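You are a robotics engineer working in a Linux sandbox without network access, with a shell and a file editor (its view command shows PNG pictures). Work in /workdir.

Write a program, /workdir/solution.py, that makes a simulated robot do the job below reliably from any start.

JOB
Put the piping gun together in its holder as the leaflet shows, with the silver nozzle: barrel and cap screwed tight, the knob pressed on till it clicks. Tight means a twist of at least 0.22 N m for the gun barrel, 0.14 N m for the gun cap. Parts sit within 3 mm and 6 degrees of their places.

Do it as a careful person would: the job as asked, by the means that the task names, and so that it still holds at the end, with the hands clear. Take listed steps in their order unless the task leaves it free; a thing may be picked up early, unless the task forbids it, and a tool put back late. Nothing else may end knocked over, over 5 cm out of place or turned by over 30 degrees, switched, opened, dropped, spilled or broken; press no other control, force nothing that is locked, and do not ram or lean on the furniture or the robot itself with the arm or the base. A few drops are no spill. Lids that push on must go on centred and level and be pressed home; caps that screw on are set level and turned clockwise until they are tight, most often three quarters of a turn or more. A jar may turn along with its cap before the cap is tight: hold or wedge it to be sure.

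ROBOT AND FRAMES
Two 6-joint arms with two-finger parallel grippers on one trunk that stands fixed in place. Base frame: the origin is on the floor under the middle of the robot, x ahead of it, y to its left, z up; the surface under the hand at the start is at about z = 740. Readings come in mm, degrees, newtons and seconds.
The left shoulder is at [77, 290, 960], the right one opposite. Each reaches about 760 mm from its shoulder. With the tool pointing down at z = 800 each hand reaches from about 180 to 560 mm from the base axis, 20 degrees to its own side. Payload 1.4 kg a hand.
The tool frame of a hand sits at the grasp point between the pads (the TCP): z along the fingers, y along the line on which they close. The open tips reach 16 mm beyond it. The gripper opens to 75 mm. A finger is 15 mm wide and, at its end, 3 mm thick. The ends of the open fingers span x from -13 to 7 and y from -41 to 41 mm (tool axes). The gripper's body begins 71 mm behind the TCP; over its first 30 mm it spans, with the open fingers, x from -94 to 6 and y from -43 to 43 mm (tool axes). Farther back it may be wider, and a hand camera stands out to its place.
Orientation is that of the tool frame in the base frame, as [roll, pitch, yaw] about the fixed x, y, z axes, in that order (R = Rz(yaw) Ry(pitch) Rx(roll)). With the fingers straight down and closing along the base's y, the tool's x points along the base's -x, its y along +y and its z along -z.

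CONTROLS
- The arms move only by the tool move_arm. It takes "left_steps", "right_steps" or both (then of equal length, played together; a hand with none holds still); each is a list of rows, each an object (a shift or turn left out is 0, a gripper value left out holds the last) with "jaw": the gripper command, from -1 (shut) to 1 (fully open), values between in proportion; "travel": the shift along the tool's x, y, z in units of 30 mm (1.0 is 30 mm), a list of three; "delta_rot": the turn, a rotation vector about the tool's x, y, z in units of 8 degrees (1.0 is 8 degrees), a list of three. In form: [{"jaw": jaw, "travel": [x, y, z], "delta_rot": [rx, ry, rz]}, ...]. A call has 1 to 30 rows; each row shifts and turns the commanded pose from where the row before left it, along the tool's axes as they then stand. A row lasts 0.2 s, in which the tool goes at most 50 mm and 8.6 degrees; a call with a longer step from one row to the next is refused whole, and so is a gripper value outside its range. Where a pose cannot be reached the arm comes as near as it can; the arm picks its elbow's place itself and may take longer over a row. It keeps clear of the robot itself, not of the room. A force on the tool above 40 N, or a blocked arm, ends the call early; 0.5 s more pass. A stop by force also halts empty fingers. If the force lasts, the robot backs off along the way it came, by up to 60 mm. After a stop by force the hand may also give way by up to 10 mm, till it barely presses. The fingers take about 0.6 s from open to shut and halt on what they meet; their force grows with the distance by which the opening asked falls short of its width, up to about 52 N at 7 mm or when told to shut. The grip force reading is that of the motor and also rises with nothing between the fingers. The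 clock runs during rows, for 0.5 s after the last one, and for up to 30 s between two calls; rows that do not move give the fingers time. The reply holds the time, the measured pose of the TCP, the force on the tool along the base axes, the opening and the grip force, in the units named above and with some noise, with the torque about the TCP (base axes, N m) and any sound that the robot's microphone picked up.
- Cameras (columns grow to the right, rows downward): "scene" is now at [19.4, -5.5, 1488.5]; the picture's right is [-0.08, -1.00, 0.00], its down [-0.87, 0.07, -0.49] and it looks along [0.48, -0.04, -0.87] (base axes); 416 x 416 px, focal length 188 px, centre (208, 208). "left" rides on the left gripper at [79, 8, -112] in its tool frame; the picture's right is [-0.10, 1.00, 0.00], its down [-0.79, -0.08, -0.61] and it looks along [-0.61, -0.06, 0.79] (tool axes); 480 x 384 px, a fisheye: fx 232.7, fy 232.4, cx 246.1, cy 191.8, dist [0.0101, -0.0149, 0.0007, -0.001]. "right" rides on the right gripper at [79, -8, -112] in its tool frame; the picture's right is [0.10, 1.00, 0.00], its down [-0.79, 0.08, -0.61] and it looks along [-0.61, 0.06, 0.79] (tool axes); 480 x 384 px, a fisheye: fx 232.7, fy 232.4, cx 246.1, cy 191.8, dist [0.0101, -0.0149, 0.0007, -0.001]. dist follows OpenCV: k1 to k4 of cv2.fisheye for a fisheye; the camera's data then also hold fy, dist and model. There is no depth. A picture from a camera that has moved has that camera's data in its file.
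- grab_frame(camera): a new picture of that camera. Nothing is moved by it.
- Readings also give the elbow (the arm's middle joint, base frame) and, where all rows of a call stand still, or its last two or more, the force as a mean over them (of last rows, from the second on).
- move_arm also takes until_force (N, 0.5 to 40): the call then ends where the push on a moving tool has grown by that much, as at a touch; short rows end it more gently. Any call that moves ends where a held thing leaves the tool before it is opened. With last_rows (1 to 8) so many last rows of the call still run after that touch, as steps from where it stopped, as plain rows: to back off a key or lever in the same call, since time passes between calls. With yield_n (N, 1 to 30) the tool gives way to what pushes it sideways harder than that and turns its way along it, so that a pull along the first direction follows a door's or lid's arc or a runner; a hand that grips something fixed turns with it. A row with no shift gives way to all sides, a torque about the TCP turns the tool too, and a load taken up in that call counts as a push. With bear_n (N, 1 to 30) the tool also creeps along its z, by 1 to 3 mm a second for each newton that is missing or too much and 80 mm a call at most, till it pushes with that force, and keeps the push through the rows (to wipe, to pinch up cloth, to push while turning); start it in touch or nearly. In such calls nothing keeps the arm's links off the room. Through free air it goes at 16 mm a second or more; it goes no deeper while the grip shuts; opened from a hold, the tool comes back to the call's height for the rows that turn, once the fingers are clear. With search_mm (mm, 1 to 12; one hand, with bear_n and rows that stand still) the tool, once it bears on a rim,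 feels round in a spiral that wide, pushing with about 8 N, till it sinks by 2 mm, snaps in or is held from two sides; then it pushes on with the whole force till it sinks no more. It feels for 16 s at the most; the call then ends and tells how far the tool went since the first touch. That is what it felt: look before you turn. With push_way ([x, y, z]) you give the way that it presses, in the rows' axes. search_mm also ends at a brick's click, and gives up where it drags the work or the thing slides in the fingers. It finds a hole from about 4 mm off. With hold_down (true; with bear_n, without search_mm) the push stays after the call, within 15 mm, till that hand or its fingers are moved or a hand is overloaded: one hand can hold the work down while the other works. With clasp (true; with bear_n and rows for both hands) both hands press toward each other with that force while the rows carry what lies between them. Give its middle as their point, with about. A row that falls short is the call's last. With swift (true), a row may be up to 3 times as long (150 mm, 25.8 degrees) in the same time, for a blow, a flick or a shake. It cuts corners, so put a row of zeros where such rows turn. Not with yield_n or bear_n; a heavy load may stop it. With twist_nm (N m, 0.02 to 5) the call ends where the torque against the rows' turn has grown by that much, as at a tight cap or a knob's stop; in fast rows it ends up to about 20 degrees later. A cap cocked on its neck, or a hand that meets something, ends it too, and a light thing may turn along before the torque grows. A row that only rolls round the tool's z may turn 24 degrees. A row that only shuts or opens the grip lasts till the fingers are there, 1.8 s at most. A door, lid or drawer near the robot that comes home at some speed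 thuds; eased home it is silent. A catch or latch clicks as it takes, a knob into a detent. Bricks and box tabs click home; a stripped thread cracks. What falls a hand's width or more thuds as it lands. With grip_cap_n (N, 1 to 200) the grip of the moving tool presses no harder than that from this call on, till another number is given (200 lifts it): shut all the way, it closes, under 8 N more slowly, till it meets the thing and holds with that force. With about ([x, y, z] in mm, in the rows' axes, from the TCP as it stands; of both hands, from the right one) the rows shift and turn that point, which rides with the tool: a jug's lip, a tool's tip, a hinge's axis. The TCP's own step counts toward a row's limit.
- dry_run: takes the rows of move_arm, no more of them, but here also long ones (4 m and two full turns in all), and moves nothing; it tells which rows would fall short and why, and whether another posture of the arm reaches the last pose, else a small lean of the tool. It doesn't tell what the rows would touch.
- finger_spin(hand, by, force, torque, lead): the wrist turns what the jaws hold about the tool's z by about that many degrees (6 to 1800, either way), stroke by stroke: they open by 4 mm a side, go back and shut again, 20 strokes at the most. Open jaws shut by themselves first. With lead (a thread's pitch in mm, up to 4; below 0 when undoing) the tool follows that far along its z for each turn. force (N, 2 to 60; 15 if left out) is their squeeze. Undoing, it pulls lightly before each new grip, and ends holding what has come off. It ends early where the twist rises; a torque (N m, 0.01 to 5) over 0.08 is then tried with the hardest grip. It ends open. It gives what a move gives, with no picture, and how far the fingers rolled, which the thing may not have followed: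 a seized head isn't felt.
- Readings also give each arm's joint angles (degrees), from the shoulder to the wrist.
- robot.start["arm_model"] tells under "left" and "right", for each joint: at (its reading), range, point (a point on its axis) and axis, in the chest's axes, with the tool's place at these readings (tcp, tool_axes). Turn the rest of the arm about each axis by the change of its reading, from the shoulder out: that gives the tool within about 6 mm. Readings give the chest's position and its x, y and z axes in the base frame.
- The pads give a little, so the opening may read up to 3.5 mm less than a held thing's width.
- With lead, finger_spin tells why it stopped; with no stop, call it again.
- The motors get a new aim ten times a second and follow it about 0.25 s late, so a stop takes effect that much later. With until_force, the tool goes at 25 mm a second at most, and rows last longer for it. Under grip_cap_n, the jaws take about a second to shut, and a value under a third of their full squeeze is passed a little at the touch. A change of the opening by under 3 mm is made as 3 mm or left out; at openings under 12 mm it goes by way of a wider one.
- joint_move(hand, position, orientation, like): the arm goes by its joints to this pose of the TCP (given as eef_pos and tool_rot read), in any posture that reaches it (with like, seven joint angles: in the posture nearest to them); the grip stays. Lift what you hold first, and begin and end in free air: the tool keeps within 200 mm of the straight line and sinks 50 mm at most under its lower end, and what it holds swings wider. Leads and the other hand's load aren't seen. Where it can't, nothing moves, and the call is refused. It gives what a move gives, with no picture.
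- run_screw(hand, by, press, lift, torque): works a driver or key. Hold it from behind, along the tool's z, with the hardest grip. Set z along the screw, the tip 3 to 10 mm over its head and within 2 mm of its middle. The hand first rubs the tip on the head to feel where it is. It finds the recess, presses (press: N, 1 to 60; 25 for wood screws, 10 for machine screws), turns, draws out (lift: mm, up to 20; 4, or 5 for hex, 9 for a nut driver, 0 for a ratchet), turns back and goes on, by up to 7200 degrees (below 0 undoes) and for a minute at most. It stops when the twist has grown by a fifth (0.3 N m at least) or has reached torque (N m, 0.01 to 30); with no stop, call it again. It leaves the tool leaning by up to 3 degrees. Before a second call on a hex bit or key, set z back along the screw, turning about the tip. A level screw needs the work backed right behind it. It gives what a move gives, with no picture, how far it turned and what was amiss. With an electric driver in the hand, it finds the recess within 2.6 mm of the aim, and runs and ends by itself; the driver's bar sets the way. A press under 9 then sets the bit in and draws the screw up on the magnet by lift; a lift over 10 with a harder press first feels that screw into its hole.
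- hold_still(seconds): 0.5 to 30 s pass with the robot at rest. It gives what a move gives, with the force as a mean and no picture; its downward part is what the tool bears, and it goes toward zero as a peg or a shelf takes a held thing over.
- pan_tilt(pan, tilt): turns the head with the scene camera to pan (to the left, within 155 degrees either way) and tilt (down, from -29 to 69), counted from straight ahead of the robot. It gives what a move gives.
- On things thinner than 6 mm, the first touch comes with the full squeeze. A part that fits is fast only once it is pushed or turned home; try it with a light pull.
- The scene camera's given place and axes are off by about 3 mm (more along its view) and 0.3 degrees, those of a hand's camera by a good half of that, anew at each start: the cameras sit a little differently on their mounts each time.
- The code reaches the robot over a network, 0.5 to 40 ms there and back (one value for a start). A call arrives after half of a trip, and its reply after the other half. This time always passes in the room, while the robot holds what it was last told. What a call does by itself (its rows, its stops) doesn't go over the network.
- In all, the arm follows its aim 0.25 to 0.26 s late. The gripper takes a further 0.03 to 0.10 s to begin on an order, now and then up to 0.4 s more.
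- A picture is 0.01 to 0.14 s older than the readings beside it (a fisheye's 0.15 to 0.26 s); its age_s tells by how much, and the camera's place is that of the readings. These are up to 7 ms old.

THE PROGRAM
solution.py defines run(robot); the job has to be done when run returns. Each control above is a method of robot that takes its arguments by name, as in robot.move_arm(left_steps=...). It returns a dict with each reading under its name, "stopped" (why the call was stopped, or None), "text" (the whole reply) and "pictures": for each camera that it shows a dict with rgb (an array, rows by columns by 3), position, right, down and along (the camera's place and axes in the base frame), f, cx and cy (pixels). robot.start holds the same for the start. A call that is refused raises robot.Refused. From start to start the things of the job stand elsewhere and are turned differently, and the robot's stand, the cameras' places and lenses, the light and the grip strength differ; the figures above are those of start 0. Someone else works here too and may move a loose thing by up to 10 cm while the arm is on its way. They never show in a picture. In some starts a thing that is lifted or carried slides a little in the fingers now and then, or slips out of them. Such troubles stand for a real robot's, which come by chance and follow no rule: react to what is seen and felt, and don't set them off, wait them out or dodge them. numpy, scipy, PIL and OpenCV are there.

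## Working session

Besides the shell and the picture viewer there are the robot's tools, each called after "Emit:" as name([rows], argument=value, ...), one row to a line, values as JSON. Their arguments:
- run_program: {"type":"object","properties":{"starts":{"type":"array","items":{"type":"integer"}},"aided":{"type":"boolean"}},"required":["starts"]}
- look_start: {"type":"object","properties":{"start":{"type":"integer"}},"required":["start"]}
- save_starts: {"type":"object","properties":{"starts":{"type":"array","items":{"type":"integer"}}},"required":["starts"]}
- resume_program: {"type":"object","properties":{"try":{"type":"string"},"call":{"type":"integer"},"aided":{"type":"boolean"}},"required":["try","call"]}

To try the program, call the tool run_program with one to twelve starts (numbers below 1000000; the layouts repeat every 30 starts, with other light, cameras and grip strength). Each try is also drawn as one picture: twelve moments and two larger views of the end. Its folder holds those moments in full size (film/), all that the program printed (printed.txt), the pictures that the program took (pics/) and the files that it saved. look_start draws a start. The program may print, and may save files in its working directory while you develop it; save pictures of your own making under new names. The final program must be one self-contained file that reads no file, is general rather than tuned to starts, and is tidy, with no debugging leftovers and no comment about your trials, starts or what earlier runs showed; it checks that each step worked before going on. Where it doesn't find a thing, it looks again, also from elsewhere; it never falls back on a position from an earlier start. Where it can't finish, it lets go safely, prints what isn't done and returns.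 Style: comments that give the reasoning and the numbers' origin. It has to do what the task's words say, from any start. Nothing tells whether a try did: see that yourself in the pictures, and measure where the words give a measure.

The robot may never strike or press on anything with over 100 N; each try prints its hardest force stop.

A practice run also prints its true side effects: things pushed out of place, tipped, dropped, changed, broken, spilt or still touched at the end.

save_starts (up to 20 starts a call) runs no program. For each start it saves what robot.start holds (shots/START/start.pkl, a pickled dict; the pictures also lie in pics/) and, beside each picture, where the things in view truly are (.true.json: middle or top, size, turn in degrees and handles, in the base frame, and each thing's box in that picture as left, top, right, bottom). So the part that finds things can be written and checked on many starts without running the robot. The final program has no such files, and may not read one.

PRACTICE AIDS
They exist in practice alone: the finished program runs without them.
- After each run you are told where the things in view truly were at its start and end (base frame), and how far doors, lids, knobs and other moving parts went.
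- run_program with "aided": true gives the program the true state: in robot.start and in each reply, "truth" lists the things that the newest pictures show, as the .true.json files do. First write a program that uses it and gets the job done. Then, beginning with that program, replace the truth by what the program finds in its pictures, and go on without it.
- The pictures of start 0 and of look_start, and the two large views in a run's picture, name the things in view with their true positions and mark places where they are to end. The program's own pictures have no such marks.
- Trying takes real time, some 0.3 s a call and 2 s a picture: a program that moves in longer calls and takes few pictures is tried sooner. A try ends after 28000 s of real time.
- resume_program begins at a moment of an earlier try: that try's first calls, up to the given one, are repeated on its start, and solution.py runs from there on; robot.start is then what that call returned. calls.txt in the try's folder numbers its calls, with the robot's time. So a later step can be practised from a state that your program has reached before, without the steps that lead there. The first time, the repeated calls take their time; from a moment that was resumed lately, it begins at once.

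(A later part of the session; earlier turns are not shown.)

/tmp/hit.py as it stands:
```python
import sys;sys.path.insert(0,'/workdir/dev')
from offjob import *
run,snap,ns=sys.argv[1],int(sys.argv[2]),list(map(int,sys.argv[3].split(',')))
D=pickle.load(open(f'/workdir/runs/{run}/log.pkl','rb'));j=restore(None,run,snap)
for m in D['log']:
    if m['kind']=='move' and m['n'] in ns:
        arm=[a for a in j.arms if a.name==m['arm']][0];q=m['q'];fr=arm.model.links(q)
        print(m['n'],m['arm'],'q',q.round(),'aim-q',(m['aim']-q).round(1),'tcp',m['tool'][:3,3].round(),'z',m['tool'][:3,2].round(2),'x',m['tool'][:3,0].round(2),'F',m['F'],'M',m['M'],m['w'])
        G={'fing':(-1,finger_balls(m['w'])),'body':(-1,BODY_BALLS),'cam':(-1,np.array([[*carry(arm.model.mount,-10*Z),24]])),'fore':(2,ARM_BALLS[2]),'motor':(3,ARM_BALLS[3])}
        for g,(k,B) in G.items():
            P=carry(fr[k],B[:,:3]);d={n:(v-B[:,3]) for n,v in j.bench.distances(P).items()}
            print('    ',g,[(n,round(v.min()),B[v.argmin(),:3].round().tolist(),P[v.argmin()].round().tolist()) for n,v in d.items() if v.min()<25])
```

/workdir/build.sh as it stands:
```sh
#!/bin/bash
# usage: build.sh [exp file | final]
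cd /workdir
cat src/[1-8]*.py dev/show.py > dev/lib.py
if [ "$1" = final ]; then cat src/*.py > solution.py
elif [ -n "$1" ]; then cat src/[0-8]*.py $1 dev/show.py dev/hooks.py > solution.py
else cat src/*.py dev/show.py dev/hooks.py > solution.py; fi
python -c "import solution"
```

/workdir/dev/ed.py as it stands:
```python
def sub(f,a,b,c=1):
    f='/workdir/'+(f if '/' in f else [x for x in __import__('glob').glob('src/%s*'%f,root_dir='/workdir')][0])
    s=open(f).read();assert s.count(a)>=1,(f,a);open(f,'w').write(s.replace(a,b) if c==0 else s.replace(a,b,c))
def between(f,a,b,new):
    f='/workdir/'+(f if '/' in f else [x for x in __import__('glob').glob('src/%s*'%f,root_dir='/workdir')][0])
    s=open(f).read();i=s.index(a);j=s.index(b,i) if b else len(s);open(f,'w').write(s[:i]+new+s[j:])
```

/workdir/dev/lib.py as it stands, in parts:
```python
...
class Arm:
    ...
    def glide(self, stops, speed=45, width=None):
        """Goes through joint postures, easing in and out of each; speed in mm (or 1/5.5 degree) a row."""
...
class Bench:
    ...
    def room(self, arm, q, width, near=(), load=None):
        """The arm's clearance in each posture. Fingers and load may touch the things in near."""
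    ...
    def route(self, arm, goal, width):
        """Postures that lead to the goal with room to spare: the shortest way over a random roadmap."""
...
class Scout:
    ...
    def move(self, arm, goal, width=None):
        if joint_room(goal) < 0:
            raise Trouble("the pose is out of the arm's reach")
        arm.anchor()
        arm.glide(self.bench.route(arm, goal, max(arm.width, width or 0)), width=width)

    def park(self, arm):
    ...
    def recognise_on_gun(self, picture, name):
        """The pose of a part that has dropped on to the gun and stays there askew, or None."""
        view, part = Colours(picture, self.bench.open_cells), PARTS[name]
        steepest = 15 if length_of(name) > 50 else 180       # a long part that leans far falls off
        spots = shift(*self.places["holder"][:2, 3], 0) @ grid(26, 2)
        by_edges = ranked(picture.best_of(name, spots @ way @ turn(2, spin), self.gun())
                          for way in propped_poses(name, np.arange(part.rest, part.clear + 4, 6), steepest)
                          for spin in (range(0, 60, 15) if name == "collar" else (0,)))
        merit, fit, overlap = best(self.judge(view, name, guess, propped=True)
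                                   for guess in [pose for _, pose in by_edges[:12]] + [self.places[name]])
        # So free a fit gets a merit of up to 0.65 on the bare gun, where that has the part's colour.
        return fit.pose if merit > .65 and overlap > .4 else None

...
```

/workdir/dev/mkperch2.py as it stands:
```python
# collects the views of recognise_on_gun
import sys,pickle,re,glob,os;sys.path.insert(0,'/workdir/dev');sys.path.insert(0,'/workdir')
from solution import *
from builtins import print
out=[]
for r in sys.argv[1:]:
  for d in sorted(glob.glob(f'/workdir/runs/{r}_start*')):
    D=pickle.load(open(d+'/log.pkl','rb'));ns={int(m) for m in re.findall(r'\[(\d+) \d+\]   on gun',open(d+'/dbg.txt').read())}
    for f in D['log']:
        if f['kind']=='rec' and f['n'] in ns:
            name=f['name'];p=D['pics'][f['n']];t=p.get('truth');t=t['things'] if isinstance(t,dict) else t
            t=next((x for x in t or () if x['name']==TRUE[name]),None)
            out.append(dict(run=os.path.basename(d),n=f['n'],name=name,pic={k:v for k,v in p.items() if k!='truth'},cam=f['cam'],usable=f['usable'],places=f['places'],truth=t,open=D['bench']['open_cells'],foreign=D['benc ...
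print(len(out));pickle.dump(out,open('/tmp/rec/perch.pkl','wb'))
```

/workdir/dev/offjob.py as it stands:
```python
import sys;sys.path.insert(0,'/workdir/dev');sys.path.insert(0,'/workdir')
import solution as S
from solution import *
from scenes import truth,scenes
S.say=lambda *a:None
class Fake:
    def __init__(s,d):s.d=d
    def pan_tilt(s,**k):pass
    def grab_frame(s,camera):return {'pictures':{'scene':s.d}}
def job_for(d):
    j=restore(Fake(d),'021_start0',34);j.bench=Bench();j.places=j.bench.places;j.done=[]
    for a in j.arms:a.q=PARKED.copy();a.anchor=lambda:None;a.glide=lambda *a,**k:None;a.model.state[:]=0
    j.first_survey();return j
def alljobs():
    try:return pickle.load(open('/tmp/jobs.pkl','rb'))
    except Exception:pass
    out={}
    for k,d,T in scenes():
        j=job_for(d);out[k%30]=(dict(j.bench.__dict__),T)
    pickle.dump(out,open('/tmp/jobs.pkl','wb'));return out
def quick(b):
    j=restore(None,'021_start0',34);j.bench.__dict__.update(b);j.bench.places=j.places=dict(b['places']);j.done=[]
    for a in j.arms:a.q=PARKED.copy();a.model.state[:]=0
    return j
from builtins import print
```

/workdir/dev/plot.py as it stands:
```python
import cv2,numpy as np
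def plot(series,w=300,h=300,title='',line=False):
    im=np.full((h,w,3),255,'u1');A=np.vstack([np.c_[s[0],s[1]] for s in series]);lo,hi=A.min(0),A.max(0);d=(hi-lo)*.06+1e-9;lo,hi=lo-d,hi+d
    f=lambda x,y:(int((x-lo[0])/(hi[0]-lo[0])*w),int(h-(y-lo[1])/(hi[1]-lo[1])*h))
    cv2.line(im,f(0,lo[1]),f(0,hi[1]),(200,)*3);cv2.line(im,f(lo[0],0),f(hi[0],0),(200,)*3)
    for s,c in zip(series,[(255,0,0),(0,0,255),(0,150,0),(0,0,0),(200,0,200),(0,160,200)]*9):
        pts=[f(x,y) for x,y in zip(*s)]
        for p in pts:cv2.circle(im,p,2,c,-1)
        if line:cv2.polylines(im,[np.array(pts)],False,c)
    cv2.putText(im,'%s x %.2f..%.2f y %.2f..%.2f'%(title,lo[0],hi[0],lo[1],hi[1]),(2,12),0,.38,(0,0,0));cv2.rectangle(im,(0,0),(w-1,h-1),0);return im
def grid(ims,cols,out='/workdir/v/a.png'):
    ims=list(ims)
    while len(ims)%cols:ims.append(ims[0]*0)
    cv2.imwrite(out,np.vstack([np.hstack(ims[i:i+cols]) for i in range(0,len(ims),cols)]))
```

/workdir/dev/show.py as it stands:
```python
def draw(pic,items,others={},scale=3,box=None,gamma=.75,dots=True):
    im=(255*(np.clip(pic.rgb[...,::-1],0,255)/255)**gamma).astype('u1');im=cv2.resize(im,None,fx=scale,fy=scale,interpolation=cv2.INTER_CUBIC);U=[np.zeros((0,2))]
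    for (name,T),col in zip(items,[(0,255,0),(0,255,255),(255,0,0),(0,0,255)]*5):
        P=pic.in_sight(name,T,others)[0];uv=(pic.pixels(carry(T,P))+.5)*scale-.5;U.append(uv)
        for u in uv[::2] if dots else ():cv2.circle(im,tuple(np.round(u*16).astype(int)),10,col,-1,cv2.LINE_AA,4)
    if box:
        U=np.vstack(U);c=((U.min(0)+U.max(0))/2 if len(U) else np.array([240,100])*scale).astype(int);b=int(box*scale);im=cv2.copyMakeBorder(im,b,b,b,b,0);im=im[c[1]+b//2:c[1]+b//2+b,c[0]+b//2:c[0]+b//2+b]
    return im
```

```bash
cd /workdir && awk '/DROP cap/{f=1} f' runs/060_start363/dbg.txt | grep -E "recognise|PRINT|> pick|> put|load|> insp|> make|!! move_arm stop|SNAP" | head -20 | cut -c1-130; python /tmp/hit.py 060_start363 $(ls runs/060_start363/ | grep -o "snap44[0-9]" | tail -1 | cut -c5-) 440,441,442; awk '/DROP plunger/{f=1} /DROP cap/{f=0} f' runs/060_start361/dbg.txt | grep -E "fit plunger|PRINT|confirm" | cut -c1-30,62-140 | head -32; awk '/DROP sleeve/{f=1} f' runs/060_start361/dbg.txt | grep -E "fit sleeve|DROP" | head -3 | cut -c1-150
```

```text
[390 644] PRINT Trouble: test drop of the cap at 7.
[394 648] SNAP 
[405 668] > inspect cap
[408 672]   recognise cap None truth [456.0, 41.0, 749.0] yaw -30.0 tilt 180
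[411 690]   recognise cap [397.2  68.6 927.5] tilt 42 head -2 truth [456.0, 41.0, 749.0] yaw -30.0 tilt 180
[414 707]   recognise cap None truth [456.0, 41.0, 749.0] yaw -30.0 tilt 180
[417 723]   recognise cap None truth [456.0, 41.0, 749.0] yaw -30.0 tilt 180
[420 739]   recognise cap [400.9  77.  928.2] tilt 43 head -2 truth [456.0, 41.0, 749.0] yaw -30.0 tilt 180
[423 758] > inspect cap
[426 764]   recognise cap None truth [456.0, 41.0, 749.0] yaw -30.0 tilt 180
[429 771]   recognise cap None truth [456.0, 41.0, 749.0] yaw -30.0 tilt 180
[429 771] > inspect cap
[434 785]   recognise cap [452.1  34.7 749.5] tilt 179 head 93 truth [456.0, 41.0, 749.0] yaw -30.0 tilt 180
[439 800]   recognise cap [451.9  36.5 747.6] tilt 180 head 141 truth [456.0, 41.0, 749.0] yaw -30.0 tilt 180
[439 800] > pick cap
[441 815] !! move_arm stopped in row 29 (right hand): the force on the tool passed its limit at 40 N (the readings are from after 
[441 815] PRINT Trouble: stopped in row 29 (right hand): the force on the tool passed its limit at 40 N (the readings are from aft
[444 818] SNAP 
[448 827] > inspect cap
[451 832]   recognise cap None truth [456.0, 41.0, 749.0] yaw -30.0 tilt 180
440 left q [-49.   1.  99.  70.  90.   0.] aim-q [-0.5 -0.8  0.6 -0.2  0.2 -0.2] tcp [237. 498. 992.] z [ 0.12  0.08 -0.99] x [-0.64 -0.75 -0.14] F [1.1, 1.2, -0.1] M [-0.01, 0.0, 0.0] 74.9
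     fing []
     body []
     cam []
     fore []
     motor []
441 right q [27. 57. 67. 50. 59. 93.] aim-q [ 0.1  0.  -0.   0.  -0.   0.1] tcp [450.  25. 817.] z [-0.18  0.47 -0.86] x [-0.3   0.81  0.5 ] F [0.7, -0.7, 0.5] M [0.02, -0.03, -0.03] 61.8
     fing [('holder', 4, [-1.0, -32.0, 15.0], [417.0, 20.0, 804.0]), ('collar', 11, [6.0, -32.0, 15.0], [415.0, 26.0, 807.0]), ('nozzle', 22, [6.0, -32.0, 15.0], [415.0, 26.0, 807.0]), ('barrel', 18, [6.0, -32.0, 15.0], [415.0, 26.0, 807.0]), ('plunger', 21, [6.0, -32.0, 15.0], [415.0, 26.0, 807.0])]
     body []
     cam []
     fore []
     motor [(1, 14, [68, 0, -74], [552.0, -59.0, 943.0])]
442 right q [27. 57. 68. 50. 59. 93.] aim-q [ 0.   0.  -0.1  0.1  0.  -0.1] tcp [450.  25. 817.] z [-0.17  0.47 -0.86] x [-0.3   0.81  0.5 ] F [-0.5, 0.4, 0.5] M [0.01, -0.03, -0.02] 61.8
     fing [('holder', 4, [-1.0, -32.0, 15.0], [417.0, 20.0, 803.0]), ('collar', 11, [6.0, -32.0, 15.0], [415.0, 26.0, 807.0]), ('nozzle', 22, [6.0, -32.0, 15.0], [415.0, 26.0, 807.0]), ('barrel', 18, [6.0, -32.0, 15.0], [415.0, 26.0, 807.0]), ('plunger', 21, [6.0, -32.0, 15.0], [415.0, 26.0, 807.0])]
     body []
     cam []
     fore []
     motor [(1, 14, [68, 0, -74], [552.0, -59.0, 942.0])]
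[346 595] PRINT Trouble: test 
[350 600] > confirm plunger 61
[354 613]   fit plunger 0.11 d  0.  ] mid [384.7  57.4 865. ] tilt 0.4 [404.0, 90.0, 925.0] yaw -118.0 tilt 4
[357 617]   fit plunger 0.00 d  0.  ] mid [384.4  57.3 872. ] tilt 0.3 [404.0, 90.0, 925.0] yaw -118.0 tilt 4
[361 630]   fit plunger 0.09 d -0.  ] mid [384.8  57.  867.6] tilt 0.9 [404.0, 90.0, 925.0] yaw -118.0 tilt 4
[361 630] < confirm False
[453 808] PRINT Trouble: the p
[456 813] > confirm plunger 61
[459 816]   fit plunger 0.17 d -0.  ] mid [384.5  57.3 862. ] tilt 0.0 [403.0, 90.0, 925.0] yaw -115.0 tilt 4
[462 820]   fit plunger 0.00 d  0.  ] mid [384.8  57.3 874. ] tilt 0.5 [403.0, 90.0, 925.0] yaw -115.0 tilt 4
[466 832]   fit plunger 0.21 d -0.  ] mid [384.4  57.4 873. ] tilt 0.4 [403.0, 90.0, 925.0] yaw -115.0 tilt 4
[466 832] < confirm False
[546 981] PRINT Trouble: the p
[549 986] > confirm plunger 61
[552 989]   fit plunger 0.00 d -0.  ] mid [384.5  57.3 874. ] tilt 0.2 [404.0, 90.0, 924.0] yaw -115.0 tilt 5
[555 994]   fit plunger 0.03 d -0.  ] mid [384.6  57.3 862. ] tilt 0.1 [404.0, 90.0, 924.0] yaw -115.0 tilt 5
[559 1008]   fit plunger 0.13 7  0.  ] mid [384.4  57.2 873.7] tilt 0.9 [404.0, 90.0, 924.0] yaw -115.0 tilt 
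[559 1008] < confirm False
[615 1125] PRINT Trouble: the 
[618 1131] > confirm plunger 6
[621 1134]   fit plunger 0.00   -0.  ] mid [384.6  57.3 865. ] tilt 0.0 [403.0, 91.0, 923.0] yaw -113.0 tilt 
[624 1139]   fit plunger 0.08 1  0.  ] mid [384.6  57.4 863. ] tilt 0.4 [403.0, 91.0, 923.0] yaw -113.0 tilt 
[628 1152]   fit plunger 0.26 8 -0.  ] mid [385.   57.2 874.2] tilt 1.6 [403.0, 91.0, 923.0] yaw -113.0 tilt 
[628 1152] < confirm False
[719 1360] PRINT Trouble: the 
[722 1366] > confirm plunger 6
[725 1369]   fit plunger 0.01 4 -0.  ] mid [384.6  57.3 863. ] tilt 0.0 [404.0, 91.0, 923.0] yaw -113.0 tilt 
[728 1374]   fit plunger 0.01   -0.  ] mid [384.6  57.1 862. ] tilt 0.8 [404.0, 91.0, 923.0] yaw -113.0 tilt 
[732 1387]   fit plunger 0.15 9  0.  ] mid [384.8  57.2 873.9] tilt 0.4 [404.0, 91.0, 923.0] yaw -113.0 tilt 
[732 1387] < confirm False
[839 1635]   fit plunger 0.73 6 -0.01] mid [279.8  83.9 750.5] tilt 94.5 [281.0, 77.0, 752.0] yaw 0.0 tilt 95
[839 1635]   fit plunger 0.68 3 -0.01] mid [278.8  80.4 751.2] tilt 94.8 [281.0, 77.0, 752.0] yaw 0.0 tilt 95
[1076 1966] DROP sleeve [ -3.  -4. 207.] r 2.29
[1084 1976]   fit sleeve 0.09 d [-0.14  0.06 -0.22 -0.05 -0.13  0.  ] mid [384.4  57.4 898.8] tilt 0.1 [126.0, 179.0, 57.0] yaw -61.0 tilt 90
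[1087 1981]   fit sleeve 0.06 d [ 0.06 -0.03  0.38 -0.01  0.12  0.  ] mid [384.7  57.3 906.4] tilt 0.1 [126.0, 179.0, 57.0] yaw -61.0 tilt 90
```

```bash
cd /workdir && PYTHONPATH=dev python - <<'E'
from ed import *
sub('80','''        arm.glide(self.bench.route(arm, goal, max(arm.width, width or 0)), width=width)
''','''        widest = max(arm.width, width or 0)
        tight = self.bench.room(arm, goal[None], widest)[0] < 10     # there a finger may graze something
        arm.glide(self.bench.route(arm, goal, widest), 15 if tight else 45, width)
''')
sub('80','steepest = 15 if','steepest = 45 if')
E
./build.sh; python dev/mkperch2.py 058 060;  time python dev/t_perch.py "x['name']=='plunger' or x['name']=='barrel' and up(x)" | grep " + \|^361" | cut -c1-120
```

```text
265
362 606 plunger + m0.68 s0.49 o0.61 [464.  11. 856.] tilt 47 head 147 | ([371.0, -203.0, 12.0], 95) 6s
362 752 plunger + m0.66 s0.46 o0.63 [471.  28. 865.] tilt 49 head 120 | ([371.0, -203.0, 12.0], 95) 6s
362 917 plunger + m0.73 s0.60 o0.50 [470. -21. 920.] tilt 44 head -128 | ([371.0, -203.0, 12.0], 95) 6s
364 205 barrel + m0.71 s0.37 o0.92 [445.  46. 852.] tilt 3 head -79 | ([452.0, 43.0, 859.0], 0) 2s
364 208 barrel + m0.71 s0.53 o0.61 [414.  62. 852.] tilt 29 head 151 | ([452.0, 43.0, 859.0], 0) 2s
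364 211 barrel + m0.68 s0.34 o0.91 [448.  46. 852.] tilt 4 head -38 | ([452.0, 43.0, 859.0], 0) 2s
364 214 barrel + m0.68 s0.34 o0.92 [445.  45. 851.] tilt 3 head -64 | ([452.0, 43.0, 859.0], 0) 2s
364 217 barrel + m0.73 s0.38 o0.94 [450.  50. 850.] tilt 3 head 2 | ([452.0, 43.0, 859.0], 0) 2s
364 294 barrel + m0.73 s0.38 o0.94 [447.  47. 851.] tilt 3 head -40 | ([452.0, 43.0, 859.0], 0) 2s
364 297 barrel + m0.74 s0.40 o0.91 [444.  50. 859.] tilt 1 head 6 | ([452.0, 43.0, 859.0], 0) 2s
364 300 barrel + m0.68 s0.35 o0.91 [446.  45. 850.] tilt 3 head -74 | ([452.0, 43.0, 859.0], 0) 2s
364 303 barrel + m0.73 s0.37 o0.96 [448.  47. 851.] tilt 3 head -40 | ([452.0, 43.0, 859.0], 0) 2s
364 306 barrel + m0.67 s0.35 o0.87 [450.  50. 851.] tilt 3 head 4 | ([452.0, 43.0, 859.0], 0) 2s
364 318 barrel + m0.68 s0.35 o0.89 [447.  48. 854.] tilt 3 head -35 | ([452.0, 43.0, 859.0], 0) 2s
364 321 barrel + m0.75 s0.41 o0.92 [445.  46. 852.] tilt 3 head -80 | ([452.0, 43.0, 859.0], 0) 2s
364 324 barrel + m0.70 s0.51 o0.63 [413.  57. 857.] tilt 29 head 149 | ([452.0, 43.0, 859.0], 0) 2s
364 327 barrel + m0.73 s0.37 o0.95 [447.  46. 852.] tilt 3 head -44 | ([452.0, 43.0, 859.0], 0) 2s
364 331 barrel + m0.80 s0.43 o0.97 [443.  50. 859.] tilt 1 head 23 | ([452.0, 43.0, 859.0], 0) 2s
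364 393 barrel + m0.68 s0.33 o0.94 [447.  47. 851.] tilt 3 head -56 | ([452.0, 43.0, 859.0], 0) 2s
364 396 barrel + m0.72 s0.43 o0.82 [448.  47. 853.] tilt 4 head -35 | ([452.0, 43.0, 859.0], 0) 2s
364 399 barrel + m0.71 s0.53 o0.61 [408.  58. 855.] tilt 18 head 156 | ([452.0, 43.0, 859.0], 0) 2s
364 402 barrel + m0.68 s0.34 o0.93 [447.  46. 851.] tilt 3 head -64 | ([452.0, 43.0, 859.0], 0) 2s
364 405 barrel + m0.68 s0.36 o0.88 [448.  47. 853.] tilt 3 head -28 | ([452.0, 43.0, 859.0], 0) 2s
364 418 barrel + m0.78 s0.41 o0.97 [443.  50. 858.] tilt 1 head 17 | ([452.0, 43.0, 859.0], 0) 2s
364 422 barrel + m0.67 s0.33 o0.92 [449.  48. 850.] tilt 3 head -31 | ([452.0, 43.0, 859.0], 0) 2s
364 425 barrel + m0.68 s0.34 o0.92 [446.  45. 849.] tilt 3 head -71 | ([452.0, 43.0, 859.0], 0) 2s
364 429 barrel + m0.84 s0.47 o0.98 [443.  50. 859.] tilt 1 head 14 | ([452.0, 43.0, 859.0], 0) 2s
364 884 plunger + m0.92 s0.62 o0.84 [415.  33. 936.] tilt 26 head -121 | ([421.0, 29.0, 939.0], 25) 6s
364 888 plunger + m0.99 s0.71 o0.79 [415.  38. 935.] tilt 25 head -122 | ([421.0, 29.0, 939.0], 25) 6s
361 366 plunger + m1.09 s0.84 o0.74 [407.  76. 893.] tilt 38 head 87 | ([404.0, 90.0, 925.0], 49) 6s
361 369 plunger + m1.09 s0.83 o0.76 [400.  82. 910.] tilt 46 head 80 | ([404.0, 90.0, 925.0], 49) 6s
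361 450 plunger + m1.10 s0.85 o0.74 [400.  84. 910.] tilt 41 head 83 | ([403.0, 90.0, 925.0], 48) 6s
361 453 plunger + m0.98 s0.82 o0.56 [407.  90. 913.] tilt 42 head 79 | ([403.0, 90.0, 925.0], 48) 6s
361 470 plunger + m1.06 s0.83 o0.71 [413.  71. 883.] tilt 39 head 87 | ([403.0, 90.0, 925.0], 48) 6s
361 473 plunger + m1.02 s0.77 o0.75 [396.  81. 910.] tilt 45 head 81 | ([403.0, 90.0, 925.0], 48) 6s
361 543 plunger + m1.11 s0.86 o0.74 [401.  87. 910.] tilt 43 head 79 | ([404.0, 90.0, 924.0], 50) 6s
361 546 plunger + m1.04 s0.79 o0.74 [398.  77. 902.] tilt 46 head 84 | ([404.0, 90.0, 924.0], 50) 6s
361 563 plunger + m1.12 s0.87 o0.75 [408.  85. 902.] tilt 49 head 66 | ([404.0, 90.0, 924.0], 50) 6s
361 566 plunger + m1.06 s0.86 o0.64 [400.  78. 898.] tilt 31 head 107 | ([404.0, 90.0, 924.0], 50) 6s
361 612 plunger + m1.12 s0.85 o0.78 [400.  85. 908.] tilt 42 head 82 | ([403.0, 91.0, 923.0], 50) 5s
361 615 plunger + m1.02 s0.82 o0.63 [397.  77. 900.] tilt 33 head 113 | ([403.0, 91.0, 923.0], 50) 5s
361 632 plunger + m1.05 s0.83 o0.68 [406.  88. 908.] tilt 45 head 78 | ([403.0, 91.0, 923.0], 50) 5s
361 636 plunger + m1.24 s0.97 o0.78 [396.  87. 926.] tilt 21 head 79 | ([403.0, 91.0, 923.0], 50) 5s
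361 640 plunger + m1.05 s0.78 o0.79 [399.  84. 909.] tilt 45 head 77 | ([403.0, 91.0, 923.0], 50) 5s
361 643 plunger + m1.01 s0.80 o0.66 [406.  86. 907.] tilt 43 head 82 | ([403.0, 91.0, 923.0], 50) 6s
361 647 plunger + m1.18 s0.93 o0.76 [398.  90. 906.] tilt 19 head 58 | ([403.0, 91.0, 923.0], 50) 5s
361 705 plunger + m1.15 s0.89 o0.78 [403.  83. 904.] tilt 44 head 80 | ([404.0, 91.0, 923.0], 51) 5s
361 709 plunger + m1.19 s0.93 o0.76 [399.  90. 923.] tilt 20 head 81 | ([404.0, 91.0, 923.0], 51) 5s
361 713 plunger + m0.77 s0.61 o0.57 [396.  86. 910.] tilt 45 head 96 | ([404.0, 91.0, 923.0], 51) 5s
361 716 plunger + m1.08 s0.82 o0.77 [400.  86. 909.] tilt 45 head 78 | ([404.0, 91.0, 923.0], 51) 6s
361 719 plunger + m0.93 s0.69 o0.73 [399.  69. 895.] tilt 51 head 72 | ([404.0, 91.0, 923.0], 51) 5s
361 736 plunger + m1.13 s0.89 o0.74 [400.  86. 910.] tilt 45 head 80 | ([404.0, 91.0, 923.0], 51) 5s
361 740 plunger + m1.19 s0.94 o0.75 [397.  83. 893.] tilt 4 head 91 | ([404.0, 91.0, 923.0], 51) 6s
361 744 plunger + m1.02 s0.83 o0.62 [410.  85. 914.] tilt 52 head 63 | ([404.0, 91.0, 923.0], 51) 6s
361 747 plunger - m0.60 s0.44 o0.55 [394.  72. 855.] tilt 49 head 108 | ([404.0, 91.0, 923.0], 51) 6s
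361 750 plunger + m0.73 s0.56 o0.57 [395.  84. 909.] tilt 45 head 100 | ([404.0, 91.0, 923.0], 51) 6s
real	4m12.085s
user	8m13.758s
sys	0m0.782s
```

```bash
cd /workdir && cat build.sh && ls src && wc -l src/*.py && ./build.sh final && wc -l solution.py && awk 'length>108' solution.py | head && grep -n -i -E "dbg|debug|TODO|XXX|pickle|open\(|imwrite|truth|trial|earlier run|start [0-9]" solution.py
```

```text
#!/bin/bash
# usage: build.sh [exp file | final]
cd /workdir
cat src/[1-8]*.py dev/show.py > dev/lib.py
if [ "$1" = final ]; then cat src/*.py > solution.py
elif [ -n "$1" ]; then cat src/[0-8]*.py $1 dev/show.py dev/hooks.py > solution.py
else cat src/*.py dev/show.py dev/hooks.py > solution.py; fi
python -c "import solution"
00_head.py
10_geometry.py
20_kinematics.py
30_shapes.py
40_camera.py
50_arm.py
60_survey.py
70_bench.py
80_job.py
90_run.py
    14 src/00_head.py
   116 src/10_geometry.py
    64 src/20_kinematics.py
   146 src/30_shapes.py
   199 src/40_camera.py
   283 src/50_arm.py
   242 src/60_survey.py
   182 src/70_bench.py
   882 src/80_job.py
    11 src/90_run.py
  2139 total
2139 solution.py
809:    def open(self, width):
1886:        arm.open(opening(name, 7))
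2020:        arm.open(opening(name, 8))
2047:                arm.open(opening("knob", 8))
2076:                    arm.open(max(opening(name), arm.width + 12))
```

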